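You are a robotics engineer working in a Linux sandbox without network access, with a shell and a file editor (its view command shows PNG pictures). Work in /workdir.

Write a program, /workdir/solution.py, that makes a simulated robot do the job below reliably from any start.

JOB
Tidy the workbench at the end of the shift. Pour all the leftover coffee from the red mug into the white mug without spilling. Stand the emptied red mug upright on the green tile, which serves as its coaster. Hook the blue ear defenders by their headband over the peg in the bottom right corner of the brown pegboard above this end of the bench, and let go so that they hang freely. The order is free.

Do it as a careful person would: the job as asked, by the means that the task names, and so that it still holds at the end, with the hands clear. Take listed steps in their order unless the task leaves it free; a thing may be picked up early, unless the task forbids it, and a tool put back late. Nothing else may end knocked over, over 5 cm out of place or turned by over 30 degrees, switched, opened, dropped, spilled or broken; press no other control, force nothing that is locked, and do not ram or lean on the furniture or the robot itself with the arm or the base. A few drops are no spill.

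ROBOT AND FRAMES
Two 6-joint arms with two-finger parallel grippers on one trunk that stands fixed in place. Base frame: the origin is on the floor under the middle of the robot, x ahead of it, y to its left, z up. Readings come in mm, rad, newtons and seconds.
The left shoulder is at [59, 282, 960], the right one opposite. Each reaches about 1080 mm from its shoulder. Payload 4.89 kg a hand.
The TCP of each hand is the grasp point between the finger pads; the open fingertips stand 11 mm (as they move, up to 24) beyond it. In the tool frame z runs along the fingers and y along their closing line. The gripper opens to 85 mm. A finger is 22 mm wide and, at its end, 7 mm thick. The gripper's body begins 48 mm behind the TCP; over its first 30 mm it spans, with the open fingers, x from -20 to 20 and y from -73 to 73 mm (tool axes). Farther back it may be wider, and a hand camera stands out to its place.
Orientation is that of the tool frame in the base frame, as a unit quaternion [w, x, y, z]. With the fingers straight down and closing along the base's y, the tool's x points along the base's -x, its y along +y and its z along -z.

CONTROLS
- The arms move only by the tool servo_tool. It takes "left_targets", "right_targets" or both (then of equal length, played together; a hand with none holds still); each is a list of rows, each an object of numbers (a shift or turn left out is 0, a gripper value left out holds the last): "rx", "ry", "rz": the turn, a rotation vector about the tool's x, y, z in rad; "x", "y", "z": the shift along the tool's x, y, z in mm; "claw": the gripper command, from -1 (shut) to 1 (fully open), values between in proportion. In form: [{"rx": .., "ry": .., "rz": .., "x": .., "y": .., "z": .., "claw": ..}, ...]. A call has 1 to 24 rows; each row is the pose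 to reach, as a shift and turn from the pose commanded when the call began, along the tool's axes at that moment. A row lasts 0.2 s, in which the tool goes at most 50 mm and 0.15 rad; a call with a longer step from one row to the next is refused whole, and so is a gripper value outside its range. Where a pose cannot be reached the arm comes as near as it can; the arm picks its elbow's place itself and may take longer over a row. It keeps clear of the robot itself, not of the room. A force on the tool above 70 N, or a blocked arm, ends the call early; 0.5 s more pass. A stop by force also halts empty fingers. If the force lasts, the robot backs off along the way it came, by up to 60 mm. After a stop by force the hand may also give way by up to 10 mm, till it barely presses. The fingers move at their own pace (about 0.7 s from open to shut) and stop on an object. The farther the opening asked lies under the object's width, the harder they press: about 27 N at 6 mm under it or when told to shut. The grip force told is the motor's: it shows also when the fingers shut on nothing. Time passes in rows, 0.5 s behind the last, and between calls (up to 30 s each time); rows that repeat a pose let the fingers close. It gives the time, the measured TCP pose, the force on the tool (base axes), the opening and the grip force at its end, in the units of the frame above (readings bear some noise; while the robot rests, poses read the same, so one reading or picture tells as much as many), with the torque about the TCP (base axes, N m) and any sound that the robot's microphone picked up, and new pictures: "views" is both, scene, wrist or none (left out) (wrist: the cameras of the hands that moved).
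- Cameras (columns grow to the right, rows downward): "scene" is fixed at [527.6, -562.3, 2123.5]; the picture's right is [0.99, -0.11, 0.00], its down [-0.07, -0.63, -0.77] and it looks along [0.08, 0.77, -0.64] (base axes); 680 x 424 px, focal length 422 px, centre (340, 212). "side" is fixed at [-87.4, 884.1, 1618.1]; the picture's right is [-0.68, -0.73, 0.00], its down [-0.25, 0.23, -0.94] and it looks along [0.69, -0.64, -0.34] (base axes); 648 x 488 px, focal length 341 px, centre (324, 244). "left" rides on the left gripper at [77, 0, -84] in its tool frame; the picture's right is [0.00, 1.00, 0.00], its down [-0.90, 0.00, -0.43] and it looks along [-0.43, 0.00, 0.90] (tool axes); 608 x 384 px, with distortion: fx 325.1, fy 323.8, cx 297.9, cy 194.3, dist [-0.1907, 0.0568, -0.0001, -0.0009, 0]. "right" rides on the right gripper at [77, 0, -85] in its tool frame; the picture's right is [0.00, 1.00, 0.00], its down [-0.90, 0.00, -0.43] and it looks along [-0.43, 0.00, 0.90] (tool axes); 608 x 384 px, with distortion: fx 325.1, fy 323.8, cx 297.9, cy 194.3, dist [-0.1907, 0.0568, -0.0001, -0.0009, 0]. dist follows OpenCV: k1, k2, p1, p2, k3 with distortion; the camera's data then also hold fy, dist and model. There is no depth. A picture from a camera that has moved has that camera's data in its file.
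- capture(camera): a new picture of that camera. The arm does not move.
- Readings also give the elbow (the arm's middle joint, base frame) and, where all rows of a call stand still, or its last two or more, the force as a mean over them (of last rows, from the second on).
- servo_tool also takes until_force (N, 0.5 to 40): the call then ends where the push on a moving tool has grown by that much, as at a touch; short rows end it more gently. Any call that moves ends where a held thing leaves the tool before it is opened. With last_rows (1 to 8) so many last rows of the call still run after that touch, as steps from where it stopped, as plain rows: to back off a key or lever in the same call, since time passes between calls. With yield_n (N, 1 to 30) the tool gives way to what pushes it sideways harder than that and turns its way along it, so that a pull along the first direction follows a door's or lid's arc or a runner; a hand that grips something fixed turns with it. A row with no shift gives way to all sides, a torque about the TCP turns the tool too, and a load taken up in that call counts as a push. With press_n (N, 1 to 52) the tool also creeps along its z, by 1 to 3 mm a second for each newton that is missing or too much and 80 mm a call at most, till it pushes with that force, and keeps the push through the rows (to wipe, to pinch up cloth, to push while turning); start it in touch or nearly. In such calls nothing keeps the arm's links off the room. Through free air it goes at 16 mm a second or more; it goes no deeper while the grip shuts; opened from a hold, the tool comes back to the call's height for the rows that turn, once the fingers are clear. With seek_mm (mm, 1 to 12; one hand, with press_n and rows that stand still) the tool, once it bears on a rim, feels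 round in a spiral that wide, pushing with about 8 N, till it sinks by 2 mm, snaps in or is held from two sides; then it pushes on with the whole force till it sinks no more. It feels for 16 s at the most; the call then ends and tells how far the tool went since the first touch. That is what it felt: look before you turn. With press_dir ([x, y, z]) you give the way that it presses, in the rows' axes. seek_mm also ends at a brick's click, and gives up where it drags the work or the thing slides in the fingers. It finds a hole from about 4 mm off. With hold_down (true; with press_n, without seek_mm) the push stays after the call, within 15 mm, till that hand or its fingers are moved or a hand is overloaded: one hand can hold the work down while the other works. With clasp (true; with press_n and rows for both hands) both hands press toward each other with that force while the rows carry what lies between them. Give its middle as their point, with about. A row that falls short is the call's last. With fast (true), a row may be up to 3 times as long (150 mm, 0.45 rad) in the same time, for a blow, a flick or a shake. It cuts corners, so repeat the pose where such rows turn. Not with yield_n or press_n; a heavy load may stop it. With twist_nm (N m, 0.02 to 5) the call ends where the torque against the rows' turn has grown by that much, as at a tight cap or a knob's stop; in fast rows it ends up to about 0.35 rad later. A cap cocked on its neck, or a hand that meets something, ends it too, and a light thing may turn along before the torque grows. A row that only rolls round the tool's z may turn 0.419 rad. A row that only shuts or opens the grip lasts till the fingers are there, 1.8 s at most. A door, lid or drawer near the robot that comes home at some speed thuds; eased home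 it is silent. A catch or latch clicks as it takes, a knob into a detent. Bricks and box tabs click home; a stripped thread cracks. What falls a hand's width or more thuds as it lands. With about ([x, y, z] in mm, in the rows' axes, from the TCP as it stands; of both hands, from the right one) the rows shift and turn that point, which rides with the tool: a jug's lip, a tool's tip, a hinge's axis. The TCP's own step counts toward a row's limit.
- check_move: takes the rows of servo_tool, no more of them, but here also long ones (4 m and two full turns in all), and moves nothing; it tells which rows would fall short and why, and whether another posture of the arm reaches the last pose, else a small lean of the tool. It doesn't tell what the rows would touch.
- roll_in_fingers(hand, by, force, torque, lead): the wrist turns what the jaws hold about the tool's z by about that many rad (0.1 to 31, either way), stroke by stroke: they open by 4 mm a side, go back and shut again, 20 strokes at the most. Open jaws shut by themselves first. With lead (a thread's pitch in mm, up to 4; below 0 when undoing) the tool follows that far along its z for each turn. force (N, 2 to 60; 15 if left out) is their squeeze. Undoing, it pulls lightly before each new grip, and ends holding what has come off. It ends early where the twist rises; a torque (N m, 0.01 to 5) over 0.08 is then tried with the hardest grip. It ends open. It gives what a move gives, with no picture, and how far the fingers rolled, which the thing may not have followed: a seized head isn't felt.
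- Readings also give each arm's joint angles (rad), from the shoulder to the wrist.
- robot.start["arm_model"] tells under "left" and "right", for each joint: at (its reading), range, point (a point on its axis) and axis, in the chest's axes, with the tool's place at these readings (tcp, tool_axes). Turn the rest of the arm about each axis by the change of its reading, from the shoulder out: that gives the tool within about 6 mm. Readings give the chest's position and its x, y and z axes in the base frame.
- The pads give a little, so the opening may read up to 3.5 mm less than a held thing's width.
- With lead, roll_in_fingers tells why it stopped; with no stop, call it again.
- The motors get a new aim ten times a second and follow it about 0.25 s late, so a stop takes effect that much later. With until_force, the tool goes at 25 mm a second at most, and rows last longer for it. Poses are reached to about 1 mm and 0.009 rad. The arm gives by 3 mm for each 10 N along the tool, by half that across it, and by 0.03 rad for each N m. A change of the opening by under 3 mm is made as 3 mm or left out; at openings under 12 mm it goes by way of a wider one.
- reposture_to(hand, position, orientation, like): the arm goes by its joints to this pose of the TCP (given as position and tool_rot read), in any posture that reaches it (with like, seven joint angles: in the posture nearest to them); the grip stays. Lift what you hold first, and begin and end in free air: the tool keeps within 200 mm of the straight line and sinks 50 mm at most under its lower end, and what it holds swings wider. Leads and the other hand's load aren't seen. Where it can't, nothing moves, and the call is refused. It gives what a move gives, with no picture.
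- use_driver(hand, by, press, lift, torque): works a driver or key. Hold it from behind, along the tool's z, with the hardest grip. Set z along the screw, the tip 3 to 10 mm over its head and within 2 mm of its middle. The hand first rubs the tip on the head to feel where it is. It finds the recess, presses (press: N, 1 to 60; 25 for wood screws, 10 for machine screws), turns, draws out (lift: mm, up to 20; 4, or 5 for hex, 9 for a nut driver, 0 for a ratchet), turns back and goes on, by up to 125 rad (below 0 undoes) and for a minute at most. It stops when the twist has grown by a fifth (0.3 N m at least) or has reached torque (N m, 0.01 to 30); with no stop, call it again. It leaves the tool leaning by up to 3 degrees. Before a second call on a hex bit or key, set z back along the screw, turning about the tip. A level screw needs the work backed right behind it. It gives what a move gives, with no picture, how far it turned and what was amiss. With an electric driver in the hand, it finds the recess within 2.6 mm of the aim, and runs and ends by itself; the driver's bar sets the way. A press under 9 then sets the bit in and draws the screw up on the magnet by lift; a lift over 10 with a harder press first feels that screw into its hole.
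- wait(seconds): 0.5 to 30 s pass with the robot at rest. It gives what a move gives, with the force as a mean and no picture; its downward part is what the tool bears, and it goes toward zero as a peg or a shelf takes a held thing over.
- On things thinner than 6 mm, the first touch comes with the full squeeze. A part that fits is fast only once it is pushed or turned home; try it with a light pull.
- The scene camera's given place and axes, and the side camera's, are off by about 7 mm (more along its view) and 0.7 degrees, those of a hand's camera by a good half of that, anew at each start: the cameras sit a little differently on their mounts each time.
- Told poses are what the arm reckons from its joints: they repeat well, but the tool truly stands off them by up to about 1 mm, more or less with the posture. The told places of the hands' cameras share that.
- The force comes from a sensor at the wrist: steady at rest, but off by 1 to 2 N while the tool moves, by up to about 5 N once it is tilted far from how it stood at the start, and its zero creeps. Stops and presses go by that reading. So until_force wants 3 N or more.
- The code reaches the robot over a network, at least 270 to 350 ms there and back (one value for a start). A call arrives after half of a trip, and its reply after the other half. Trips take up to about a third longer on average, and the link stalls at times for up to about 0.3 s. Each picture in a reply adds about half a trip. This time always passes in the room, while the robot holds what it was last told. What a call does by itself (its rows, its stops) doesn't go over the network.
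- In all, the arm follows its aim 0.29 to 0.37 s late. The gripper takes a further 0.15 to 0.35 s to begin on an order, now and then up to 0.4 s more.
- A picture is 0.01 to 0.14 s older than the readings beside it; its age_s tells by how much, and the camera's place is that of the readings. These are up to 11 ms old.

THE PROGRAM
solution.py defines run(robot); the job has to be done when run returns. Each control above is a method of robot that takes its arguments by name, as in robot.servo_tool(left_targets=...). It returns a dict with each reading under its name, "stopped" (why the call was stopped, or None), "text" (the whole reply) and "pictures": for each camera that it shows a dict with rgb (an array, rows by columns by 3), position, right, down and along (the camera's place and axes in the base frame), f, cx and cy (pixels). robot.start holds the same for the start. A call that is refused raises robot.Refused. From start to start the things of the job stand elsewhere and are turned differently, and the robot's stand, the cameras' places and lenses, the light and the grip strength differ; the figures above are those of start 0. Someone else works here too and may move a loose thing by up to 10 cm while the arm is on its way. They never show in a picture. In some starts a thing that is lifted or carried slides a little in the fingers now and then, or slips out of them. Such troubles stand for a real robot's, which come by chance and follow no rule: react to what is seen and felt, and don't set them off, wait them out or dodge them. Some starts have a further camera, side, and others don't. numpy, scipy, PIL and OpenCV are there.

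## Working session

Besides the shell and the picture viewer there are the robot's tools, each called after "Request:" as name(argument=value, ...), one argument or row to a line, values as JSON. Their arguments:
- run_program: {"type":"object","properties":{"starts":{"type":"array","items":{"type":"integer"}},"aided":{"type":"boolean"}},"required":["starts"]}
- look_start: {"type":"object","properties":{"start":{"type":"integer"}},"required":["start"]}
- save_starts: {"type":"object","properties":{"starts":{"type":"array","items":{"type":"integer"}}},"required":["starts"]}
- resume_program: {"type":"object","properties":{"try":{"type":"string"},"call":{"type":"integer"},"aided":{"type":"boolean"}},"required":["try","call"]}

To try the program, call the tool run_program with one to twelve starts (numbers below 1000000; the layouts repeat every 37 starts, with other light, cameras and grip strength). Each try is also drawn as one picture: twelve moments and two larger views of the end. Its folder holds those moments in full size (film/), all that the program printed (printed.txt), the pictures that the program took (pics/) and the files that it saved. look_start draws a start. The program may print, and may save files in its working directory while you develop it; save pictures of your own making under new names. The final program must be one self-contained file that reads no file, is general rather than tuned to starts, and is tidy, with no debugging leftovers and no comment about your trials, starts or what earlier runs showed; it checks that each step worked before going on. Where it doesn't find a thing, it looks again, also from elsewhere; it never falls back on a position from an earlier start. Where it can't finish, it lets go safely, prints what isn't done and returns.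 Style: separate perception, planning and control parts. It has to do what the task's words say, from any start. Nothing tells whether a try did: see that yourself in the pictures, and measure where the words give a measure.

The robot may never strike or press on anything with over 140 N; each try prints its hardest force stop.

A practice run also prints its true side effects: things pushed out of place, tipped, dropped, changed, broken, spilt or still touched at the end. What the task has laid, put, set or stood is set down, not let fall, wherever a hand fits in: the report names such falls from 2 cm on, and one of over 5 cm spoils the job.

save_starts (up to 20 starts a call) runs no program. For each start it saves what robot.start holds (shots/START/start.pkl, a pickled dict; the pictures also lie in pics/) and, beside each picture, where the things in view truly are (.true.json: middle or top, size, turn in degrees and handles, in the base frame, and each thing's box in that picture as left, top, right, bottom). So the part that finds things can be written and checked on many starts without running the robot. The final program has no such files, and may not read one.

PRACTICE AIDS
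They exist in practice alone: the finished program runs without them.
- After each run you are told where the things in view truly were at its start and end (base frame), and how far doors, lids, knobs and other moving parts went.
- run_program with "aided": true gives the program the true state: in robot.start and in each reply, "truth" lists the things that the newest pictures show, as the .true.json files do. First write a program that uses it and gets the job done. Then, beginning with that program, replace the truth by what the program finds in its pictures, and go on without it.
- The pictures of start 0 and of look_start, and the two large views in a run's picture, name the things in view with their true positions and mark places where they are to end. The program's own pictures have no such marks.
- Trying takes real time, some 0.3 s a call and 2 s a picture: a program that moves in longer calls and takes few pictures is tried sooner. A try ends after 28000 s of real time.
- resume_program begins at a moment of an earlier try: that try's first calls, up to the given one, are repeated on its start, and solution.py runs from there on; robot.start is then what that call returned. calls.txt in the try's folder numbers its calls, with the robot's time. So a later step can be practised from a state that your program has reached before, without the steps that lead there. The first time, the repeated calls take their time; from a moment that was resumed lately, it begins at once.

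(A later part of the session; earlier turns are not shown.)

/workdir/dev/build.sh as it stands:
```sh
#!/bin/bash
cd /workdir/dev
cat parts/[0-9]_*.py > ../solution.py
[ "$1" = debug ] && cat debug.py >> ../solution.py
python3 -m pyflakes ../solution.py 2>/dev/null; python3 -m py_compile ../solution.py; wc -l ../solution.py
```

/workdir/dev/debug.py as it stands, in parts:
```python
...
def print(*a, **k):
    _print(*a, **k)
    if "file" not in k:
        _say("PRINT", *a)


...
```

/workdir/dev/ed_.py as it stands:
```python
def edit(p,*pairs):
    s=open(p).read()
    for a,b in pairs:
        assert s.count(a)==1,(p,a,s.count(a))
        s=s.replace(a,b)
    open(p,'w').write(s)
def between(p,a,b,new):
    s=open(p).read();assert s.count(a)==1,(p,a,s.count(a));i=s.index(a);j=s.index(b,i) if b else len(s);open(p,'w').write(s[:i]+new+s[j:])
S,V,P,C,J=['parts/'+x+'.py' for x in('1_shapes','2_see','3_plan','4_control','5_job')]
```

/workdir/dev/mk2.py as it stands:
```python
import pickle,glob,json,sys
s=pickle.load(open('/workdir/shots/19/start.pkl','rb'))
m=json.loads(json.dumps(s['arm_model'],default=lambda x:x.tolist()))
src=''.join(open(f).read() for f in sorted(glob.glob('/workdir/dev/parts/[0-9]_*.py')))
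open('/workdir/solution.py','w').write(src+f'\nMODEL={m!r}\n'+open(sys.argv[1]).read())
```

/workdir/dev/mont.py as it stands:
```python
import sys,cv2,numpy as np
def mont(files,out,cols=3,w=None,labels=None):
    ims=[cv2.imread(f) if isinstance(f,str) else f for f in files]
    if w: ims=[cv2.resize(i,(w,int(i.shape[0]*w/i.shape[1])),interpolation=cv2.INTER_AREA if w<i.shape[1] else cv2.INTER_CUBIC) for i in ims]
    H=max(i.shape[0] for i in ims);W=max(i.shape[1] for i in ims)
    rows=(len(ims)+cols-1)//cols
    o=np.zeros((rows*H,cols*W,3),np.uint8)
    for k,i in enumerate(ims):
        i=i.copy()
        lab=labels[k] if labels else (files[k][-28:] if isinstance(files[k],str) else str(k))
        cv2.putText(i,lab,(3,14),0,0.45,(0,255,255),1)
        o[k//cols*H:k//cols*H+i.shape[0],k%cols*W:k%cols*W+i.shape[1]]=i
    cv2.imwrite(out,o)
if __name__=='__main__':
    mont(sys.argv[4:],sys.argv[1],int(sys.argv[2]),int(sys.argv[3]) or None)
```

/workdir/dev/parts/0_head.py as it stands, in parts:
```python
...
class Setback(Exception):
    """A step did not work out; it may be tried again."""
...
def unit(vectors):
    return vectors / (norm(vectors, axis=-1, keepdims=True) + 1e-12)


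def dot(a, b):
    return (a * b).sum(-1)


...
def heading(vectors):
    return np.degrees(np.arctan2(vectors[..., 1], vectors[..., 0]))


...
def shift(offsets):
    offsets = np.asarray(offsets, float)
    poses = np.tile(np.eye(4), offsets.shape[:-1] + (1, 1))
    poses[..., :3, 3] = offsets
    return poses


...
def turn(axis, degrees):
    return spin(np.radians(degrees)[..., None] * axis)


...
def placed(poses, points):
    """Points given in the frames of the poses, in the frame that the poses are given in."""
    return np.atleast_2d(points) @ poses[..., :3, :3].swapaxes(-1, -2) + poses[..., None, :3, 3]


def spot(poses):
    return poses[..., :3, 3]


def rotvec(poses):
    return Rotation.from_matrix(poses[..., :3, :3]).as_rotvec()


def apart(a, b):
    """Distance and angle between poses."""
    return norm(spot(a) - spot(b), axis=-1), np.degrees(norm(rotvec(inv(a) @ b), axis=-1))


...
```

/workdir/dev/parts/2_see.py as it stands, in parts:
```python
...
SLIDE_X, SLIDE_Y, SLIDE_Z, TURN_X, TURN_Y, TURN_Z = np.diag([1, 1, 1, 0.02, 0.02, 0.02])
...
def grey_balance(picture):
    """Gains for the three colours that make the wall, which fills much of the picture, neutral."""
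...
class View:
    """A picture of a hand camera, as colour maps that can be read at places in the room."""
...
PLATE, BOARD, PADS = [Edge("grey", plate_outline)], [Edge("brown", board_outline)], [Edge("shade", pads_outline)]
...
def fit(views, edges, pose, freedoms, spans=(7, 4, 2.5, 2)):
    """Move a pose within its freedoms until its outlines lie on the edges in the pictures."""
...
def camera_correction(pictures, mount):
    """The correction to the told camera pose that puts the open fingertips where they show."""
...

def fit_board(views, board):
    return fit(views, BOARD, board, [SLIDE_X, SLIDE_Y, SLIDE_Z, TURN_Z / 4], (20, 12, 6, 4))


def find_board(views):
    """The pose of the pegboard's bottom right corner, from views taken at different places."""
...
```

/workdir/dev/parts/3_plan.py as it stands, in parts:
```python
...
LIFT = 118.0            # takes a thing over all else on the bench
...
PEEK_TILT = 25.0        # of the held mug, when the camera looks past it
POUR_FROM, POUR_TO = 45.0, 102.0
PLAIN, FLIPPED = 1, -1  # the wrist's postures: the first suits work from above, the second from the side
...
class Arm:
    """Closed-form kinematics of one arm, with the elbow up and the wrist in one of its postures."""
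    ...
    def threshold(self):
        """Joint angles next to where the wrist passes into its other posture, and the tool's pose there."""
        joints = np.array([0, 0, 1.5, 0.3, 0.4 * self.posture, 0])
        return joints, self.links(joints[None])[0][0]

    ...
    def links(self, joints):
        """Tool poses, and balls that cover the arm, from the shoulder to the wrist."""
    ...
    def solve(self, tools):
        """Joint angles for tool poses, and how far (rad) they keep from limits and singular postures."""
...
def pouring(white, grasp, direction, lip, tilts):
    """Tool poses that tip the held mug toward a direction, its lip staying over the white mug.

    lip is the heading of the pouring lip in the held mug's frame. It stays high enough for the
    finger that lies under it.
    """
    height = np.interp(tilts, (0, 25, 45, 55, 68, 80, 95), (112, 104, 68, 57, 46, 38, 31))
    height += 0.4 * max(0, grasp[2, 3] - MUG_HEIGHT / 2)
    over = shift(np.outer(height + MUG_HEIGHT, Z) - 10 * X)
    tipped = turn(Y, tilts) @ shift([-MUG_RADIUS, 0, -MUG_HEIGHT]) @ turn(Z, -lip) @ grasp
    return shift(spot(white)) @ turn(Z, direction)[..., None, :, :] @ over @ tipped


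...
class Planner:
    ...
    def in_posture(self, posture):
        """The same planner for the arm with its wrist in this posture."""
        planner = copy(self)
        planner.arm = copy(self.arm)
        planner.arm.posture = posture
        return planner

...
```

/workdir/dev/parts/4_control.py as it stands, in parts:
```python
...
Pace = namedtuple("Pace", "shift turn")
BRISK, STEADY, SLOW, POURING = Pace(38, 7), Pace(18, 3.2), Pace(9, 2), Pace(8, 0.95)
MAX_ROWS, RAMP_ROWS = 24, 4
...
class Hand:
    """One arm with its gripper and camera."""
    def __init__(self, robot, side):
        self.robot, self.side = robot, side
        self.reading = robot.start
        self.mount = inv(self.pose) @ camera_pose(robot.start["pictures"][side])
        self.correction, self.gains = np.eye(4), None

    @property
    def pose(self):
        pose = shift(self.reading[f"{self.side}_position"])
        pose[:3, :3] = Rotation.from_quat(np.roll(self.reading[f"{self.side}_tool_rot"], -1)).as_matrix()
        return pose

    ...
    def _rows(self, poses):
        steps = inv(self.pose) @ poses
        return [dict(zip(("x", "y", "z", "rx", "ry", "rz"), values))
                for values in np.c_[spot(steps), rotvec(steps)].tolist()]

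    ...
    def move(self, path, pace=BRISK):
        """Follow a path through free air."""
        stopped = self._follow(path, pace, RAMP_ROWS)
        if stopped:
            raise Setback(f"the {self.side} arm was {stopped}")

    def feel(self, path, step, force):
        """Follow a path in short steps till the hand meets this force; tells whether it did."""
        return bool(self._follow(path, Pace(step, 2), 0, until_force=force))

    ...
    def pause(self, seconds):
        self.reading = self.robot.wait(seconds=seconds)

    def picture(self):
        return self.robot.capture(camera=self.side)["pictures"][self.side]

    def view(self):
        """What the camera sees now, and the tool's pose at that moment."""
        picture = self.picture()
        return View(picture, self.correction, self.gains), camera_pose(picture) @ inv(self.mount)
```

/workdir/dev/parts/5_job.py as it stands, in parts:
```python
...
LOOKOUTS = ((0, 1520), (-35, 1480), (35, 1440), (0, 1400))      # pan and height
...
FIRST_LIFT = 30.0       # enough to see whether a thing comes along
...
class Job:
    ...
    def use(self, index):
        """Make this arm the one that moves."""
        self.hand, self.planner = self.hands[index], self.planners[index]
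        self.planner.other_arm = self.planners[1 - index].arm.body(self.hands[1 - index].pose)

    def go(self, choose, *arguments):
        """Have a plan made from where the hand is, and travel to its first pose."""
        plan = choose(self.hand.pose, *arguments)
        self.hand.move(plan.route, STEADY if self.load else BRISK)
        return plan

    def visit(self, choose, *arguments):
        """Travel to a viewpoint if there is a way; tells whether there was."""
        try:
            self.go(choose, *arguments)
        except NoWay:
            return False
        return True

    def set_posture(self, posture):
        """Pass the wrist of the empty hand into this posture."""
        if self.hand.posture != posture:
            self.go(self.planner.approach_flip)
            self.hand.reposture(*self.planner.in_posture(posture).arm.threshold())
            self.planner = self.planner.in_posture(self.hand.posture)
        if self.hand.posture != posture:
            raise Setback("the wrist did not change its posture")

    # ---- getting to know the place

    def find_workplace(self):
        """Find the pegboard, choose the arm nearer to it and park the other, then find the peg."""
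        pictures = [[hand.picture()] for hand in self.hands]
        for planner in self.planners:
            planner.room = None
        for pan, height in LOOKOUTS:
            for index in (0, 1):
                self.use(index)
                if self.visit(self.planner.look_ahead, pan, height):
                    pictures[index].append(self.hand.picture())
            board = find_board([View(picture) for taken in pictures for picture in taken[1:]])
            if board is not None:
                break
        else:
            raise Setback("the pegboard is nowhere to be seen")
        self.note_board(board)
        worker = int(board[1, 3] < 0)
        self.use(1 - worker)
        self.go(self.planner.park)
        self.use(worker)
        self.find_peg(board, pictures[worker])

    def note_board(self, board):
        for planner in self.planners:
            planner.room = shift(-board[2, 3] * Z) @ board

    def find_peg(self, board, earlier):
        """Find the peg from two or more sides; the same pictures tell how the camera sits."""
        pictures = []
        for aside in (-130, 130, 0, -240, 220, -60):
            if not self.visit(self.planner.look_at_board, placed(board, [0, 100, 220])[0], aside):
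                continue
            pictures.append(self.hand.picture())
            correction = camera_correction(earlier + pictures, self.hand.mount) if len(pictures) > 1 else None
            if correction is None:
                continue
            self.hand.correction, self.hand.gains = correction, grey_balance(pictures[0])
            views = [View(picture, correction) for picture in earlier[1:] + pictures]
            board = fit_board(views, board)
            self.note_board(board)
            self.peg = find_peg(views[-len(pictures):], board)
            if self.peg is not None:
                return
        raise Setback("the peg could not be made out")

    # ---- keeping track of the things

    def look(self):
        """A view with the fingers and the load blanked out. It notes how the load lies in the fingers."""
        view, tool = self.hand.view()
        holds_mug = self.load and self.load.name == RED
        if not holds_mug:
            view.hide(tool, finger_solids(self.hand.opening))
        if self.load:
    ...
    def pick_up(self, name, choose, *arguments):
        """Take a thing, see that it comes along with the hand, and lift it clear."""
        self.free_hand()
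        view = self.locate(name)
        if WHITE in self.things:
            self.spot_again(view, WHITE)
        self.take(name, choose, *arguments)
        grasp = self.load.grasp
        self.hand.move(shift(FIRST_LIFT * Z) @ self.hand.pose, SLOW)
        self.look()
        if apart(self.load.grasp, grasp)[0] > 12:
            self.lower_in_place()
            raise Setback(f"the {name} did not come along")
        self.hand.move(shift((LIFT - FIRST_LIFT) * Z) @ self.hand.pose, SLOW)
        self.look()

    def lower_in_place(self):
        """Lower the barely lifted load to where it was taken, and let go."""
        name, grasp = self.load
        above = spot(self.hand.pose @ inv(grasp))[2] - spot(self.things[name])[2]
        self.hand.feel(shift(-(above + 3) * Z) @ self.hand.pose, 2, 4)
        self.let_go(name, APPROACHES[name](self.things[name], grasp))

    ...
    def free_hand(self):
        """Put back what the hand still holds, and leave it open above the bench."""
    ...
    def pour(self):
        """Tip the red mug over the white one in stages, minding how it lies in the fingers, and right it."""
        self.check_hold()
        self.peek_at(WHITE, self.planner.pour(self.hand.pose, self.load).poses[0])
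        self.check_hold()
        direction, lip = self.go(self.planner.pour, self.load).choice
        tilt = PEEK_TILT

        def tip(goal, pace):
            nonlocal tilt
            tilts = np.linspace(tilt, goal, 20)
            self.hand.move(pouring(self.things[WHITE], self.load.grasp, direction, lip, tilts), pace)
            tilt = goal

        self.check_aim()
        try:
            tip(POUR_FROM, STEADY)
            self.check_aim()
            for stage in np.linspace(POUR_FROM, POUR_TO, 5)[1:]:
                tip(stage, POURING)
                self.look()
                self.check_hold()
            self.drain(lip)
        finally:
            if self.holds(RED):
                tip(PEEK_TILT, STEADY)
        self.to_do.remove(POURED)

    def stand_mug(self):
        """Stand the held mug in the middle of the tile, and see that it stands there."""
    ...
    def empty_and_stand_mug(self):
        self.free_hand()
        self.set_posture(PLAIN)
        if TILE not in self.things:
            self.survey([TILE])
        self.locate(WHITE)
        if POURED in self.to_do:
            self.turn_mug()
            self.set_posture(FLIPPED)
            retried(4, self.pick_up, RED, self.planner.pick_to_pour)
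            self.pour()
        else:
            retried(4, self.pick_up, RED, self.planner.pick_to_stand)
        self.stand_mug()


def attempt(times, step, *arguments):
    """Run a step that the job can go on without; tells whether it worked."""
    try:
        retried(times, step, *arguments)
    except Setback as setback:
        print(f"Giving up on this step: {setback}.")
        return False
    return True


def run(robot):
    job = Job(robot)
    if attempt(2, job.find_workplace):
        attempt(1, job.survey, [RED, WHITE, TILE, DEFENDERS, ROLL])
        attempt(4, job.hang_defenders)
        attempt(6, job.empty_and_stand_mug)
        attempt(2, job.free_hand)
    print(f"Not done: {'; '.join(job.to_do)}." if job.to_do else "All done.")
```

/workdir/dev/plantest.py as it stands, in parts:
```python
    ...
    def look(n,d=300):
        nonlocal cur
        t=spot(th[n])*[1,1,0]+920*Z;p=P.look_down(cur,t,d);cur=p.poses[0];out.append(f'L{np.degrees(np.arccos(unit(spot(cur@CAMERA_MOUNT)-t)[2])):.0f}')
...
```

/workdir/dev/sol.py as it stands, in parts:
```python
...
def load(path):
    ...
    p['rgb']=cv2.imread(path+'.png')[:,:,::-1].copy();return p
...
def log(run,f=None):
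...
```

View /tmp/m.png

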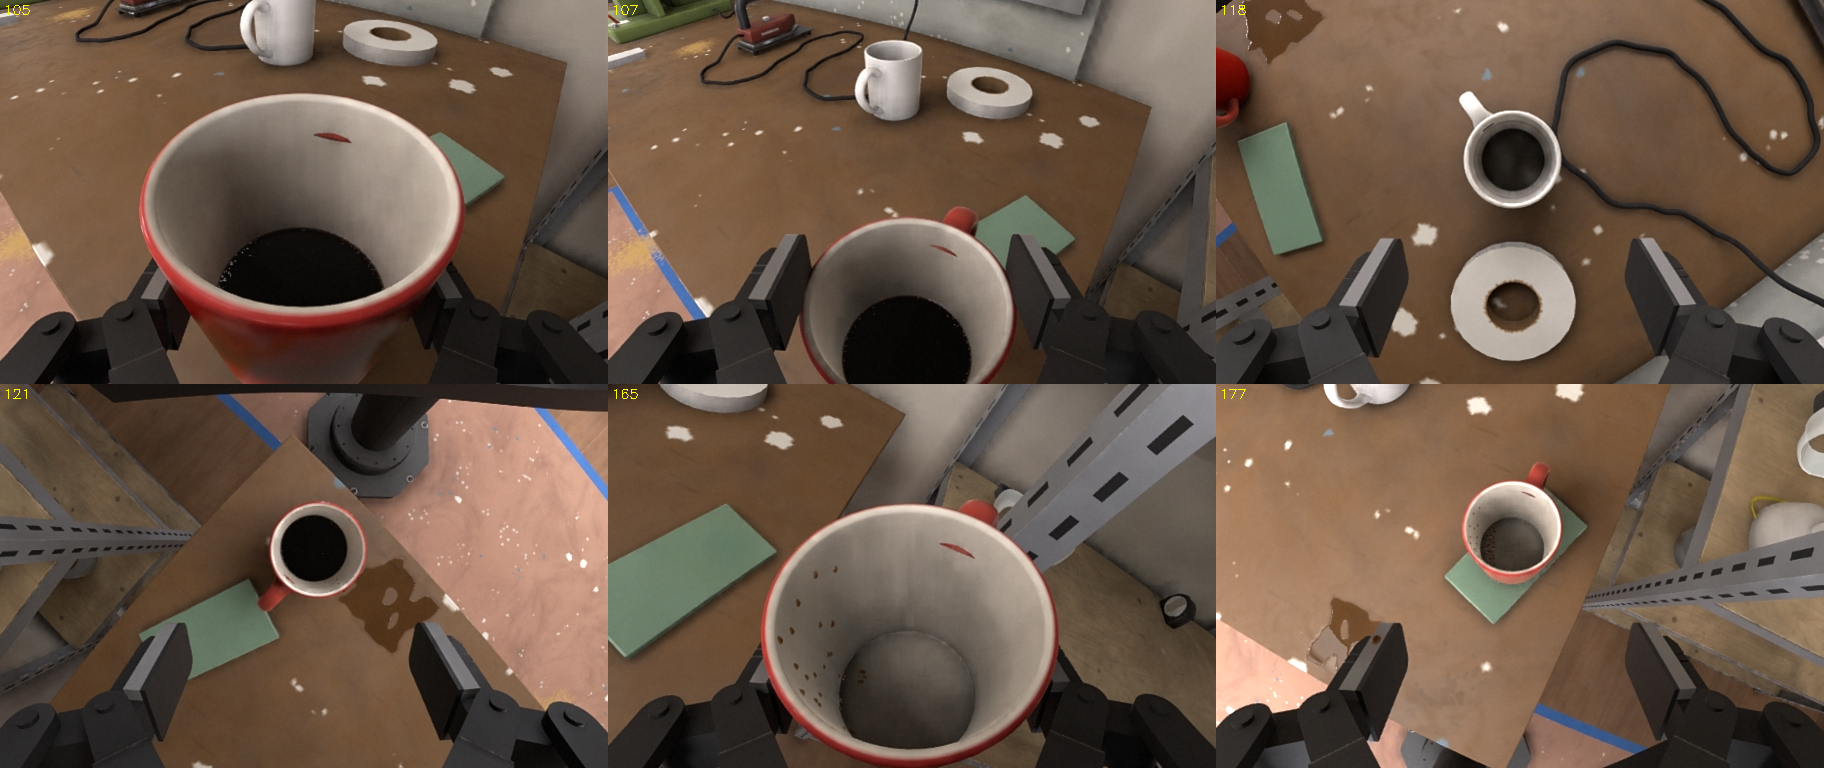

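```bash
cd /workdir/dev; export OMP_NUM_THREADS=1; cat > e6.py <<'E'
from ed_ import *
edit(V,('''def fit_board(views, board):
    return fit(views, BOARD, board, [SLIDE_X, SLIDE_Y, SLIDE_Z, TURN_Z / 4], (20, 12, 6, 4))
''','''def fit_board(views, board, *freedoms):
    return fit(views, BOARD, board, [SLIDE_X, SLIDE_Y, SLIDE_Z, TURN_Z / 4, *freedoms], (20, 12, 6, 4))


def refine_board(views, board):
    """The board hangs plumb, but shows askew by as much as the camera sits askew."""
    askew = fit_board(views, fit_board(views, board), TURN_X / 4)
    return shift(spot(askew)) @ turn(Z, heading(askew[:3, 0]))
'''))
edit(J,("board = fit_board(views, board)","board = refine_board(views, board)"),
('''        self.hand.move(shift(FIRST_LIFT * Z) @ self.hand.pose, SLOW)
        self.look()
        if apart(self.load.grasp, grasp)[0] > 12:
            self.lower_in_place()
            raise Setback(f"the {name} did not come along")
        self.hand.move(shift((LIFT - FIRST_LIFT) * Z) @ self.hand.pose, SLOW)
        self.look()
''','''        for step in (FIRST_LIFT, LIFT - FIRST_LIFT):
            self.hand.move(shift(step * Z) @ self.hand.pose, SLOW)
            self.look()
            if apart(self.load.grasp, grasp)[0] > 12:
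                self.lower_in_place()
                raise Setback(f"the {name} slid in the fingers")
'''),
('''        """Lower the barely lifted load to where it was taken, and let go."""
        name, grasp = self.load
        above = spot(self.hand.pose @ inv(grasp))[2] - spot(self.things[name])[2]
        self.hand.feel(shift(-(above + 3) * Z) @ self.hand.pose, 2, 4)
''','''        """Lower the load straight down to where it was taken, and let go."""
        name, grasp = self.load
        above = spot(self.hand.pose @ inv(grasp))[2] - spot(self.things[name])[2]
        tool = shift(-above * Z) @ self.hand.pose
        if above > 15:
            self.hand.move(shift(8 * Z) @ tool, STEADY)
        self.hand.feel(shift(-3 * Z) @ tool, 2, 4)
'''),
('''            for stage in np.linspace(POUR_FROM, POUR_TO, 5)[1:]:
                tip(stage, POURING)
''','''            for stage in (LEVEL, POUR_TO):
                tip(stage, POURING)
'''),
('''        """Tip the red mug over the white one in stages, minding how it lies in the fingers, and right it."""
''','''        """Tip the red mug over the white one, minding how it lies in the fingers, and right it.

        It doesn't pause between the first drop and lying level, as a trickle runs back along its wall.
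        """
'''))
edit(P,("POUR_FROM, POUR_TO = 45.0, 102.0","POUR_FROM, LEVEL, POUR_TO = 50.0, 90.0, 102.0"),("Z) - 10 * X)","Z) - 3 * X)"))
edit(C,("Pace(8, 0.95)","Pace(12, 2.1)"))
E
python3 e6.py; cat > x1.py <<'E'
def run(robot):
    hand=Hand.__new__(Hand);hand.robot,hand.side=robot,'right';hand.pause(0.5)
    arm=Arm('right',{'arm_model':MODEL,'chest position':[0,0,960]})
    print(hand.reading['right_joint angles'],arm.solve(hand.pose[None]),arm.limits)
    a=arm.solve(hand.pose[None])[0][0];b,goal=arm.threshold()
    way=arm.links(np.linspace(a,b,97))[0]
    print(robot.check_move(right_targets=hand._rows(way[6::6]))['text'][:300])
    print(robot.check_move(right_targets=hand._rows(way[4::4]))['text'][:300])
    way=between(hand.pose,goal,np.linspace(0,1,97));print(arm.solve(way[6::6])[0].round(2))
    print(robot.check_move(right_targets=hand._rows(way[6::6]))['text'][:300])
E
python3 mk2.py x1.py
```

```text
(no output)
```

Request:
resume_program(
  try="027_start19",
  call=81,
)

```text
start 19: the program ran to its end; ended at 165 s after 4 calls; force stops 0; side effects: none; picture: runs/032_start19/film.png
truly, at the start (base frame, mm): mug middle [371.0, -272.0, 907.0], turned -145.0 degrees; mug middle [757.0, -273.0, 907.0], turned 137.0 degrees; subway tile middle [496.0, -367.0, 864.0], turned -64.0 degrees; ear defenders middle [582.0, -67.0, 901.0], turned -7.0 degrees; bottom right south pegboard hook top [973.0, -504.0, 1602.0], turned -135.0 degrees
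truly, at the end (base frame, mm): mug middle [403.0, -270.0, 907.0], turned -25.0 degrees; mug middle [757.0, -273.0, 907.0], turned 137.0 degrees; subway tile middle [496.0, -367.0, 864.0], turned -64.0 degrees; ear defenders middle [965.0, -495.0, 1518.0], turned -134.0 degrees; bottom right south pegboard hook top [973.0, -504.0, 1602.0], turned -135.0 degrees
[0.084, -0.347, 0.0, 2.145, 1.803, 1.583, -2.637] (array([[ 0.08450905, -0.34788335,  2.14570424,  1.80448065,  1.58327071,
        -2.63605588]]), array([0.40827412])) [[-2.96706 -1.65806  0.03491 -1.15192 -2.96706 -3.05433]
 [ 2.96706  1.95477  2.86234  4.76475  2.96706  3.05433]]
right hand would fall short: row 15, 16 (row 15: joint 6 at its end (1 is at the shoulder); short by 8.0 mm and 2.007 rad; another posture of the arm reaches the last pose)
right hand would fall short: row 22, 23, 24 (row 22: joint 6 at its end (1 is at the shoulder); short by 6.0 mm and 2.077 rad; another posture of the arm reaches the last pose)
[[ 0.07 -0.41  2.17  1.86  1.52 -2.78]
 [ 0.05 -0.47  2.2   1.92  1.44 -2.92]
 [ 0.02 -0.53  2.22  1.96  1.34 -3.07]
 [-0.02 -0.57  2.24  1.98  1.23  3.06]
 [-0.07 -0.61  2.26  1.99  1.1   2.9 ]
 [-0.12 -0.64  2.26  1.98  0.97  2.73]
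 [-0.16 -0.65  2.27  1.95  0.84  2.56]
 [-0.19 -0.64  2.26  1.89  0.71  2.37]
 [-0.21 -0.62  2.23  1.81  0.6   2.16]
 [-0.21 -0.58  2.2   1.69  0.5   1.92]
 [-0.2  -0.52  2.13  1.52  0.41  1.65]
 [-0.17 -0.45  2.05  1.29  0.36  1.33]
 [-0.14 -0.35  1.93  1.01  0.33  0.96]
 [-0.1  -0.23  1.79  0.72  0.33  0.59]
 [-0.05 -0.11  1.64  0.48  0.35  0.26]
 [-0.   -0.    1.5   0.3   0.4   0.  ]]
right hand would fall short: row 4, 5, 6, 7, 8, 9, 10, 11, 12, 13, 14, 15, 16 (row 4: joint 6 at its end (1 is at the shoulder); short by 19.0 mm and 0.175 rad; another posture of the arm reaches the last pose)
```

```bash
cd /workdir/dev; export OMP_NUM_THREADS=1; cat > cal.py <<'E'
from sol import *
seen=set()
for d in sorted(glob.glob('/workdir/runs/*'))[8:]:
    if not os.path.exists(d+'/log.pkl'):continue
    i=int(d.split('start')[1])
    if i in seen:continue
    try:E=log(d,'camera_correction')
    except Exception as ex:continue
    if not E:continue
    seen.add(i)
    pics,mount=E[-1]['args'];n=2+2*(len(E)-1)//2
    f=lambda c:'None' if c is None else f'{spot(c)} {np.degrees(rotvec(c))[2]:.1f}'
    k=len(pics)-len(log(d,'find_peg')[-1]['args'][0])
    print(d[-11:],len(pics),k,f(E[-1]['result']),'|',f(camera_correction(pics[:k],mount)),'| gains',grey_balance(pics[k])*100,grey_balance(pics[k-1])*100,grey_balance(pics[1])*100)
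E
python3 cal.py
```

```text
/010_start0 4 2 [ 1.1 -4.7 -7.2] 0.5 | [ 1.1 -4.8 -7.3] 0.5 | gains [ 95.  100.  105.3] [ 94.8 100.  105.7] [ 94.8 100.  105.7]
/010_start1 4 2 [ 5.   1.7 -0.4] 0.1 | [ 5.   1.7 -0.4] 0.0 | gains [ 95.9 100.  109. ] [ 95.8 100.  109.1] [ 95.8 100.  109.1]
010_start17 4 2 [-0.4 -8.   5.2] -0.2 | [-0.3 -8.   5.1] -0.3 | gains [ 99.8 100.  103.4] [ 99.5 100.  103.9] [ 99.5 100.  103.9]
011_start15 4 2 [ -2.4   0.5 -10.8] -0.2 | [ -2.4   0.5 -11. ] -0.3 | gains [ 89.3 100.  115.5] [ 89.2 100.  115.9] [ 89.2 100.  115.9]
011_start19 5 3 [-1.3  4.1 -3. ] 0.1 | [-1.3  4.1 -3. ] 0.1 | gains [ 92.  100.  108.1] [ 92.  100.  108.2] [ 92.3 100.  107.8]
/011_start2 4 2 [-2.8  0.3  6.5] -0.1 | [-2.8  0.2  6.4] -0.2 | gains [ 92.5 100.  106.8] [ 92.2 100.  107.1] [ 92.2 100.  107.1]
011_start23 4 2 [ 2.5 -2.7  2.6] -0.1 | [ 2.5 -2.8  2.5] -0.1 | gains [ 92.9 100.  111.3] [ 92.7 100.  111.7] [ 92.7 100.  111.7]
011_start25 4 2 [-2.1  0.3  5. ] 0.5 | [-2.1  0.2  5. ] 0.5 | gains [ 96.2 100.  105.9] [ 96.2 100.  106.1] [ 96.2 100.  106.1]
011_start29 8 5 [-3.3 -2.5  0.3] -0.5 | [-3.3 -2.5  0.3] -0.5 | gains [ 95.2 100.  105.9] [ 95.9 100.  105.7] [ 95.6 100.  105.8]
/011_start3 7 2 [ 3.1 -1.1 -4.5] 0.4 | [ 3.2 -1.1 -4.7] 0.4 | gains [ 98.2 100.  101.9] [ 98.1 100.  102.1] [ 98.1 100.  102.1]
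/011_start4 4 2 [  0.9  -0.9 -11.6] 0.1 | [  1.   -0.9 -11.8] 0.2 | gains [ 85.6 100.  111.3] [ 85.6 100.  111.6] [ 85.6 100.  111.6]
/011_start5 7 3 [-5.9 -0.2 -4.7] -0.4 | [-5.9 -0.2 -4.7] -0.5 | gains [ 99.5 100.  103.6] [ 99.5 100.  103.7] [ 99.7 100.  103.2]
/011_start6 4 2 [-0.4  3.5 -0.6] -0.4 | [-0.4  3.5 -0.7] -0.5 | gains [ 96.8 100.  105.4] [ 96.8 100.  105.4] [ 96.8 100.  105.4]
/011_start8 7 5 [2.9 0.9 0.5] 0.2 | [2.9 0.9 0.5] 0.2 | gains [ 93.3 100.  106.8] [ 93.8 100.  106.4] [ 93.6 100.  106.5]
019_start32 4 2 [3.  0.2 3.5] 0.3 | [3.  0.2 3.5] 0.3 | gains [ 97.  100.  101.4] [ 96.8 100.  101.9] [ 96.8 100.  101.9]
019_start34 6 4 [ 1.9 -1.2  0.1] 0.1 | [ 1.9 -1.2  0.1] 0.1 | gains [ 96.5 100.  109.3] [ 97.1 100.  108.3] [ 96.2 100.  109.8]
019_start36 4 2 [-1.3  1.1  3.7] 0.0 | [-1.3  1.1  3.6] 0.0 | gains [ 95.  100.  106.3] [ 95.1 100.  106.3] [ 95.1 100.  106.3]
```

```bash
cd /workdir/dev; export OMP_NUM_THREADS=1; cat > e7.py <<'E'
from ed_ import *
edit('parts/0_head.py',('''def apart(a, b):''','''def unwound(poses):
    """Rotation vectors for poses that turn bit by bit away from no turn, also past half a turn."""
    quaternions = Rotation.from_matrix(poses[:, :3, :3]).as_quat()
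    before = np.vstack([[0, 0, 0, 1], quaternions[:-1]])
    quaternions *= np.cumprod(np.copysign(1, dot(quaternions, before)))[:, None]
    return 2 * unit(quaternions[:, :3]) * np.arccos(np.clip(quaternions[:, 3:], -1, 1))


def apart(a, b):'''))
edit(C,("np.c_[spot(steps), rotvec(steps)]","np.c_[spot(steps), unwound(steps)]"),
('''        self.correction, self.gains = np.eye(4), None
''','''        self.album = []         # pictures taken past the open, empty fingers
        self.correction, self.gains = np.eye(4), None
'''),
('''    def view(self):
''','''    def calibrate(self):
        """Add a picture to the album. Two or more tell how the camera sits, and its colour cast."""
        self.album.append(self.picture())
        correction = camera_correction(self.album, self.mount) if len(self.album) > 1 else None
        if correction is not None:
            self.correction, self.gains = correction, grey_balance(self.album[1])

    @property
    def calibrated(self):
        return self.gains is not None

    def view(self):
'''))
between(J,"    def find_workplace(self):","    # ---- keeping track","""    def find_workplace(self):
        \"\"\"Find the pegboard, choose the arm nearer to it and park the other, then find the peg.\"\"\"
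        for hand, planner in zip(self.hands, self.planners):
            planner.room = None
            hand.calibrate()
        for pan, height in LOOKOUTS:
            for index in (0, 1):
                self.use(index)
                if self.visit(self.planner.look_ahead, pan, height):
                    self.hand.calibrate()
            board = find_board(self.wall_views(*self.hands))
            if board is not None:
                break
        else:
            raise Setback("the pegboard is nowhere to be seen")
        self.note_board(board)
        self.use(int(board[1, 3] > 0))
        self.change_arms()
        self.find_peg(board)

    @staticmethod
    def wall_views(*hands):
        return [View(picture, hand.correction) for hand in hands for picture in hand.album[1:]]

    def note_board(self, board):
        for planner in self.planners:
            planner.room = shift(-board[2, 3] * Z) @ board

    def find_peg(self, board):
        \"\"\"Find the peg from two or more sides.\"\"\"
        count = 0
        for aside in (-130, 130, 0, -240, 220, -60):
            if not self.visit(self.planner.look_at_board, placed(board, [0, 100, 220])[0], aside):
                continue
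            self.hand.calibrate()
            count += 1
            if count > 1 and self.hand.calibrated:
                views = self.wall_views(self.hand)
                board = refine_board(views, board)
                self.note_board(board)
                self.peg = find_peg(views[-count:], board)
                if self.peg is not None:
                    return
        raise Setback("the peg could not be made out")

""")
edit(J,('''        if self.hand.posture != posture:
            raise Setback("the wrist did not change its posture")
''','''        if self.hand.posture != posture:
            raise Setback("the wrist did not change its posture")

    def change_arms(self):
        """Park this arm and go on with the other."""
        self.free_hand()
        self.set_posture(PLAIN)
        self.go(self.planner.park)
        self.use(1 - self.hands.index(self.hand))
'''),
('''            self.planner = self.planner.in_posture(self.hand.posture)
''','''            self.planner.arm.posture = self.hand.posture
'''),
('''        self.stand_mug()

''','''        self.stand_mug()

    def see_to_mug(self):
        """Where one arm finds no way, the other has the next try."""
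        try:
            self.empty_and_stand_mug()
        except NoWay:
            if all(hand.calibrated for hand in self.hands):
                self.change_arms()
            raise

'''),
("attempt(6, job.empty_and_stand_mug)","attempt(7, job.see_to_mug)"))
E
cat ed_.py; python3 e7.py; ./build.sh debug; grep -n "self.planner\.\(pick\|peek\)" parts/5_job.py
```

```text
def edit(p,*pairs):
    s=open(p).read()
    for a,b in pairs:
        assert s.count(a)==1,(p,a,s.count(a))
        s=s.replace(a,b)
    open(p,'w').write(s)
def between(p,a,b,new):
    s=open(p).read();assert s.count(a)==1,(p,a,s.count(a));i=s.index(a);j=s.index(b,i) if b else len(s);open(p,'w').write(s[:i]+new+s[j:])
S,V,P,C,J=['parts/'+x+'.py' for x in('1_shapes','2_see','3_plan','4_control','5_job')]
1854 ../solution.py
189:            if (self.visit(self.planner.peek, last + offset, self.load, onward)
318:        retried(3, self.pick_up, DEFENDERS, self.planner.pick_defenders, self.peg)
339:        self.take(RED, self.planner.pick_to_turn, angle)
423:            retried(4, self.pick_up, RED, self.planner.pick_to_pour)
426:            retried(4, self.pick_up, RED, self.planner.pick_to_stand)
```

Request:
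run_program(
  starts=[8,19,1,4,6,7,9,10,11,12,13,14],
  aided=true,
)

```text
start 8: the program ran to its end; ended at 255 s after 120 calls; force stops 0; side effects: none; picture: runs/033_start8/film.png
truly, at the start (base frame, mm): mug middle [431.0, -217.0, 907.0], turned -13.0 degrees; mug middle [659.0, -241.0, 907.0], turned -33.0 degrees; subway tile middle [554.0, -396.0, 864.0], turned -54.0 degrees; ear defenders middle [598.0, 2.0, 901.0], turned -148.0 degrees; bottom right south pegboard hook top [973.0, -433.0, 1602.0], turned -135.0 degrees; edge banding roll middle [754.0, -378.0, 871.0], turned -135.0 degrees
truly, at the end (base frame, mm): mug middle [562.0, -410.0, 915.0], turned -58.0 degrees; mug middle [659.0, -241.0, 907.0], turned -33.0 degrees; subway tile middle [554.0, -396.0, 864.0], turned -54.0 degrees; ear defenders middle [966.0, -422.0, 1518.0], turned -135.0 degrees; bottom right south pegboard hook top [973.0, -433.0, 1602.0], turned -135.0 degrees; edge banding roll middle [754.0, -378.0, 871.0], turned -135.0 degrees; dust mask middle [388.0, -655.0, 862.0], turned -125.0 degrees
All done.

start 19: the program ran to its end; ended at 278 s after 134 calls; force stops 0; side effects: none; picture: runs/033_start19/film.png
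truly, at the start (base frame, mm): mug middle [371.0, -272.0, 907.0], turned -145.0 degrees; mug middle [757.0, -273.0, 907.0], turned 137.0 degrees; subway tile middle [496.0, -367.0, 864.0], turned -64.0 degrees; ear defenders middle [582.0, -67.0, 901.0], turned -7.0 degrees; bottom right south pegboard hook top [973.0, -504.0, 1602.0], turned -135.0 degrees
truly, at the end (base frame, mm): mug middle [507.0, -379.0, 915.0], turned -51.0 degrees; mug middle [757.0, -273.0, 907.0], turned 137.0 degrees; subway tile middle [496.0, -367.0, 864.0], turned -64.0 degrees; ear defenders middle [965.0, -496.0, 1518.0], turned -135.0 degrees; bottom right south pegboard hook top [973.0, -504.0, 1602.0], turned -135.0 degrees
All done.

start 1: the program ran to its end; ended at 263 s after 125 calls; force stops 0; side effects: none; picture: runs/033_start1/film.png
truly, at the start (base frame, mm): mug middle [522.0, 50.0, 907.0], turned -155.0 degrees; mug middle [690.0, 313.0, 907.0], turned -95.0 degrees; subway tile middle [790.0, 84.0, 864.0], turned 66.0 degrees; ear defenders middle [473.0, 410.0, 901.0], turned 175.0 degrees; bottom right south pegboard hook top [995.0, 332.0, 1602.0], turned -90.0 degrees; dust mask middle [691.0, -463.0, 1228.0], turned -94.0 degrees; safety goggles middle [884.0, -497.0, 1233.0], turned -84.0 degrees; dust mask middle [737.0, -239.0, 862.0], turned -80.0 degrees
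truly, at the end (base frame, mm): mug middle [803.0, 73.0, 915.0], turned -30.0 degrees; mug middle [690.0, 313.0, 907.0], turned -95.0 degrees; subway tile middle [790.0, 84.0, 864.0], turned 66.0 degrees; ear defenders middle [982.0, 334.0, 1518.0], turned -91.0 degrees; bottom right south pegboard hook top [995.0, 332.0, 1602.0], turned -90.0 degrees; edge banding roll middle [853.0, 250.0, 871.0], turned -90.0 degrees; dust mask middle [691.0, -463.0, 1228.0], turned -94.0 degrees; dust mask middle [737.0, -239.0, 862.0], turned -80.0 degrees
truly, parts that move: edge iron switch slides from 0 (shut) to 12 (open) mm: 0 at the start, 0 to 0 on the way, 0 at the end
All done.

start 4: the program ran to its end; ended at 249 s after 115 calls; force stops 0; side effects: none; picture: runs/033_start4/film.png
truly, at the start (base frame, mm): mug middle [565.0, 131.0, 907.0], turned -60.0 degrees; mug middle [634.0, 283.0, 907.0], turned 143.0 degrees; subway tile middle [879.0, 74.0, 864.0], turned -2.0 degrees; ear defenders middle [428.0, 356.0, 901.0], turned 81.0 degrees; bottom right south pegboard hook top [995.0, 332.0, 1602.0], turned -90.0 degrees; dust mask middle [691.0, -463.0, 1228.0], turned -94.0 degrees; safety goggles middle [884.0, -497.0, 1233.0], turned -84.0 degrees; dust mask middle [737.0, -239.0, 862.0], turned -80.0 degrees
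truly, at the end (base frame, mm): mug middle [891.0, 62.0, 915.0], turned -52.0 degrees; mug middle [634.0, 283.0, 907.0], turned 143.0 degrees; subway tile middle [879.0, 74.0, 864.0], turned -2.0 degrees; ear defenders middle [982.0, 334.0, 1518.0], turned -90.0 degrees; bottom right south pegboard hook top [995.0, 332.0, 1602.0], turned -90.0 degrees; edge banding roll middle [893.0, 250.0, 871.0], turned -90.0 degrees; dust mask middle [691.0, -463.0, 1228.0], turned -94.0 degrees; dust mask middle [737.0, -239.0, 862.0], turned -80.0 degrees; edge iron plug middle [962.0, 500.0, 1030.0], turned -90.0 degrees
truly, parts that move: edge iron switch slides from 0 (shut) to 12 (open) mm: 0 at the start, 0 to 0 on the way, 0 at the end
All done.

start 6: the program ran to its end; ended at 315 s after 143 calls; force stops 0; side effects: none; picture: runs/033_start6/film.png
truly, at the start (base frame, mm): mug middle [590.0, 250.0, 907.0], turned 167.0 degrees; mug middle [753.0, 319.0, 907.0], turned -81.0 degrees; subway tile middle [939.0, 166.0, 864.0], turned -99.0 degrees; ear defenders middle [410.0, 481.0, 901.0], turned 46.0 degrees; bottom right south pegboard hook top [995.0, 432.0, 1602.0], turned -90.0 degrees; dust mask middle [691.0, -363.0, 1228.0], turned -94.0 degrees; safety goggles middle [884.0, -397.0, 1233.0], turned -84.0 degrees
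truly, at the end (base frame, mm): mug middle [958.0, 156.0, 915.0], turned -18.0 degrees; mug middle [753.0, 319.0, 907.0], turned -81.0 degrees; subway tile middle [939.0, 166.0, 864.0], turned -99.0 degrees; ear defenders middle [982.0, 434.0, 1518.0], turned -90.0 degrees; bottom right south pegboard hook top [995.0, 432.0, 1602.0], turned -90.0 degrees; edge banding roll middle [918.0, 350.0, 871.0], turned -90.0 degrees; dust mask middle [691.0, -363.0, 1228.0], turned -94.0 degrees; dust mask middle [737.0, -139.0, 862.0], turned -80.0 degrees; edge iron plug middle [962.0, 600.0, 1030.0], turned -90.0 degrees; safety goggles middle [923.0, -183.0, 868.0], turned -95.0 degrees
truly, parts that move: edge iron switch slides from 0 (shut) to 12 (open) mm: 0 at the start, 0 to 0 on the way, 0 at the end
Trying again: the red mug slid in the fingers.
All done.

start 7: the program ran to its end; ended at 260 s after 127 calls; force stops 0; side effects: none; picture: runs/033_start7/film.png
truly, at the start (base frame, mm): mug middle [373.0, 181.0, 907.0], turned 68.0 degrees; mug middle [503.0, 193.0, 907.0], turned 85.0 degrees; subway tile middle [669.0, 97.0, 864.0], turned -148.0 degrees; ear defenders middle [408.0, 495.0, 901.0], turned 2.0 degrees; bottom right south pegboard hook top [995.0, 332.0, 1602.0], turned -90.0 degrees; dust mask middle [691.0, -463.0, 1228.0], turned -94.0 degrees; safety goggles middle [884.0, -497.0, 1233.0], turned -84.0 degrees; dust mask middle [737.0, -239.0, 862.0], turned -80.0 degrees
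truly, at the end (base frame, mm): mug middle [688.0, 101.0, 915.0], turned 7.0 degrees; mug middle [503.0, 193.0, 907.0], turned 85.0 degrees; subway tile middle [669.0, 97.0, 864.0], turned -147.0 degrees; ear defenders middle [982.0, 333.0, 1518.0], turned -91.0 degrees; bottom right south pegboard hook top [995.0, 332.0, 1602.0], turned -90.0 degrees; edge banding roll middle [838.0, 250.0, 871.0], turned -90.0 degrees; dust mask middle [691.0, -463.0, 1228.0], turned -94.0 degrees
All done.

start 9: the program ran to its end; ended at 277 s after 129 calls; force stops 0; side effects: none; picture: runs/033_start9/film.png
truly, at the start (base frame, mm): mug middle [376.0, 222.0, 907.0], turned -178.0 degrees; mug middle [707.0, 268.0, 907.0], turned -5.0 degrees; subway tile middle [762.0, 127.0, 864.0], turned 148.0 degrees; ear defenders middle [553.0, 328.0, 901.0], turned -8.0 degrees; bottom right south pegboard hook top [995.0, 382.0, 1602.0], turned -90.0 degrees; dust mask middle [691.0, -413.0, 1228.0], turned -94.0 degrees; safety goggles middle [884.0, -447.0, 1233.0], turned -84.0 degrees; dust mask middle [737.0, -189.0, 862.0], turned -80.0 degrees
truly, at the end (base frame, mm): mug middle [781.0, 124.0, 915.0], turned -4.0 degrees; mug middle [707.0, 268.0, 907.0], turned -5.0 degrees; subway tile middle [762.0, 127.0, 864.0], turned 148.0 degrees; ear defenders middle [982.0, 384.0, 1518.0], turned -90.0 degrees; bottom right south pegboard hook top [995.0, 382.0, 1602.0], turned -90.0 degrees; edge banding roll middle [852.0, 300.0, 871.0], turned -90.0 degrees; dust mask middle [691.0, -413.0, 1228.0], turned -94.0 degrees; dust mask middle [737.0, -189.0, 862.0], turned -80.0 degrees
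truly, parts that move: edge iron switch slides from 0 (shut) to 12 (open) mm: 0 at the start, 0 to 0 on the way, 0 at the end
All done.

start 10: the program ran to its end; ended at 270 s after 125 calls; force stops 0; side effects: none; picture: runs/033_start10/film.png
truly, at the start (base frame, mm): mug middle [588.0, 139.0, 907.0], turned 81.0 degrees; mug middle [718.0, 327.0, 907.0], turned 5.0 degrees; subway tile middle [772.0, 88.0, 864.0], turned 87.0 degrees; ear defenders middle [419.0, 360.0, 901.0], turned 154.0 degrees; bottom right south pegboard hook top [995.0, 332.0, 1602.0], turned -90.0 degrees; dust mask middle [691.0, -463.0, 1228.0], turned -94.0 degrees; safety goggles middle [884.0, -497.0, 1233.0], turned -84.0 degrees; dust mask middle [737.0, -239.0, 862.0], turned -80.0 degrees
truly, at the end (base frame, mm): mug middle [788.0, 78.0, 915.0], turned -30.0 degrees; mug middle [718.0, 327.0, 907.0], turned 5.0 degrees; subway tile middle [772.0, 88.0, 864.0], turned 87.0 degrees; ear defenders middle [983.0, 333.0, 1518.0], turned -90.0 degrees; bottom right south pegboard hook top [995.0, 332.0, 1602.0], turned -90.0 degrees; edge banding roll middle [882.0, 250.0, 871.0], turned -90.0 degrees; dust mask middle [691.0, -463.0, 1228.0], turned -94.0 degrees; dust mask middle [737.0, -239.0, 862.0], turned -80.0 degrees
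truly, parts that move: edge iron switch slides from 0 (shut) to 12 (open) mm: 0 at the start, 0 to 0 on the way, 0 at the end
All done.

start 11: the program ran to its end; ended at 240 s after 113 calls; force stops 0; side effects: none; picture: runs/033_start11/film.png
truly, at the start (base frame, mm): mug middle [537.0, 120.0, 907.0], turned -9.0 degrees; mug middle [717.0, 326.0, 907.0], turned -20.0 degrees; subway tile middle [933.0, 45.0, 864.0], turned 169.0 degrees; ear defenders middle [424.0, 332.0, 901.0], turned 155.0 degrees; bottom right south pegboard hook top [995.0, 332.0, 1602.0], turned -90.0 degrees; dust mask middle [691.0, -463.0, 1228.0], turned -94.0 degrees; safety goggles middle [884.0, -497.0, 1233.0], turned -84.0 degrees; dust mask middle [737.0, -239.0, 862.0], turned -80.0 degrees
truly, at the end (base frame, mm): mug middle [950.0, 41.0, 915.0], turned -7.0 degrees; mug middle [717.0, 326.0, 907.0], turned -20.0 degrees; subway tile middle [933.0, 45.0, 864.0], turned 169.0 degrees; ear defenders middle [982.0, 334.0, 1518.0], turned -90.0 degrees; bottom right south pegboard hook top [995.0, 332.0, 1602.0], turned -90.0 degrees; edge banding roll middle [885.0, 250.0, 871.0], turned -90.0 degrees; dust mask middle [691.0, -463.0, 1228.0], turned -94.0 degrees; dust mask middle [737.0, -239.0, 862.0], turned -80.0 degrees; safety goggles middle [923.0, -283.0, 868.0], turned -95.0 degrees; edge iron plug middle [962.0, 500.0, 1030.0], turned -90.0 degrees
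truly, parts that move: edge iron switch slides from 0 (shut) to 12 (open) mm: 0 at the start, 0 to 0 on the way, 0 at the end
All done.

start 12: the program ran to its end; ended at 230 s after 111 calls; force stops 0; side effects: none; picture: runs/033_start12/film.png
truly, at the start (base frame, mm): mug middle [419.0, 159.0, 907.0], turned 39.0 degrees; mug middle [592.0, 237.0, 907.0], turned 5.0 degrees; subway tile middle [721.0, 110.0, 864.0], turned 28.0 degrees; ear defenders middle [449.0, 425.0, 901.0], turned -9.0 degrees; bottom right south pegboard hook top [995.0, 382.0, 1602.0], turned -90.0 degrees; dust mask middle [691.0, -413.0, 1228.0], turned -94.0 degrees; safety goggles middle [884.0, -447.0, 1233.0], turned -84.0 degrees; dust mask middle [737.0, -189.0, 862.0], turned -80.0 degrees
truly, at the end (base frame, mm): mug middle [735.0, 121.0, 915.0], turned 38.0 degrees; mug middle [592.0, 237.0, 907.0], turned 5.0 degrees; subway tile middle [721.0, 110.0, 864.0], turned 28.0 degrees; ear defenders middle [983.0, 383.0, 1518.0], turned -90.0 degrees; bottom right south pegboard hook top [995.0, 382.0, 1602.0], turned -90.0 degrees; edge banding roll middle [800.0, 262.0, 871.0], turned -90.0 degrees; dust mask middle [691.0, -413.0, 1228.0], turned -94.0 degrees; dust mask middle [737.0, -189.0, 862.0], turned -80.0 degrees
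truly, parts that move: edge iron switch slides from 0 (shut) to 12 (open) mm: 0 at the start, 0 to 0 on the way, 0 at the end
All done.

start 13: the program ran to its end; ended at 237 s after 112 calls; force stops 0; side effects: none; picture: runs/033_start13/film.png
truly, at the start (base frame, mm): mug middle [471.0, 51.0, 907.0], turned -113.0 degrees; mug middle [769.0, 270.0, 907.0], turned -91.0 degrees; subway tile middle [766.0, 42.0, 864.0], turned -5.0 degrees; ear defenders middle [551.0, 249.0, 901.0], turned -68.0 degrees; bottom right south pegboard hook top [995.0, 332.0, 1602.0], turned -90.0 degrees; dust mask middle [691.0, -463.0, 1228.0], turned -94.0 degrees; safety goggles middle [884.0, -497.0, 1233.0], turned -84.0 degrees; dust mask middle [737.0, -239.0, 862.0], turned -80.0 degrees
truly, at the end (base frame, mm): mug middle [768.0, 21.0, 915.0], turned -83.0 degrees; mug middle [769.0, 270.0, 907.0], turned -91.0 degrees; subway tile middle [766.0, 42.0, 864.0], turned -5.0 degrees; ear defenders middle [982.0, 334.0, 1518.0], turned -89.0 degrees; bottom right south pegboard hook top [995.0, 332.0, 1602.0], turned -90.0 degrees; edge banding roll middle [896.0, 250.0, 871.0], turned -90.0 degrees; dust mask middle [691.0, -463.0, 1228.0], turned -94.0 degrees; dust mask middle [737.0, -239.0, 862.0], turned -80.0 degrees
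truly, parts that move: edge iron switch slides from 0 (shut) to 12 (open) mm: 0 at the start, 0 to 0 on the way, 0 at the end
All done.

start 14: the program ran to its end; ended at 261 s after 125 calls; force stops 0; side effects: none; picture: runs/033_start14/film.png
truly, at the start (base frame, mm): mug middle [541.0, 138.0, 907.0], turned 66.0 degrees; mug middle [660.0, 337.0, 907.0], turned 129.0 degrees; subway tile middle [769.0, 122.0, 864.0], turned -159.0 degrees; ear defenders middle [455.0, 381.0, 901.0], turned 176.0 degrees; bottom right south pegboard hook top [995.0, 382.0, 1602.0], turned -90.0 degrees; dust mask middle [691.0, -413.0, 1228.0], turned -94.0 degrees; safety goggles middle [884.0, -447.0, 1233.0], turned -84.0 degrees; dust mask middle [737.0, -189.0, 862.0], turned -80.0 degrees
truly, at the end (base frame, mm): mug middle [786.0, 114.0, 915.0], turned -22.0 degrees; mug middle [660.0, 337.0, 907.0], turned 129.0 degrees; subway tile middle [769.0, 122.0, 864.0], turned -159.0 degrees; ear defenders middle [982.0, 384.0, 1518.0], turned -90.0 degrees; bottom right south pegboard hook top [995.0, 382.0, 1602.0], turned -90.0 degrees; edge banding roll middle [881.0, 300.0, 871.0], turned -90.0 degrees; dust mask middle [691.0, -413.0, 1228.0], turned -94.0 degrees; dust mask middle [737.0, -189.0, 862.0], turned -80.0 degrees
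truly, parts that move: edge iron switch slides from 0 (shut) to 12 (open) mm: 0 at the start, 0 to 0 on the way, 0 at the end
All done.
```

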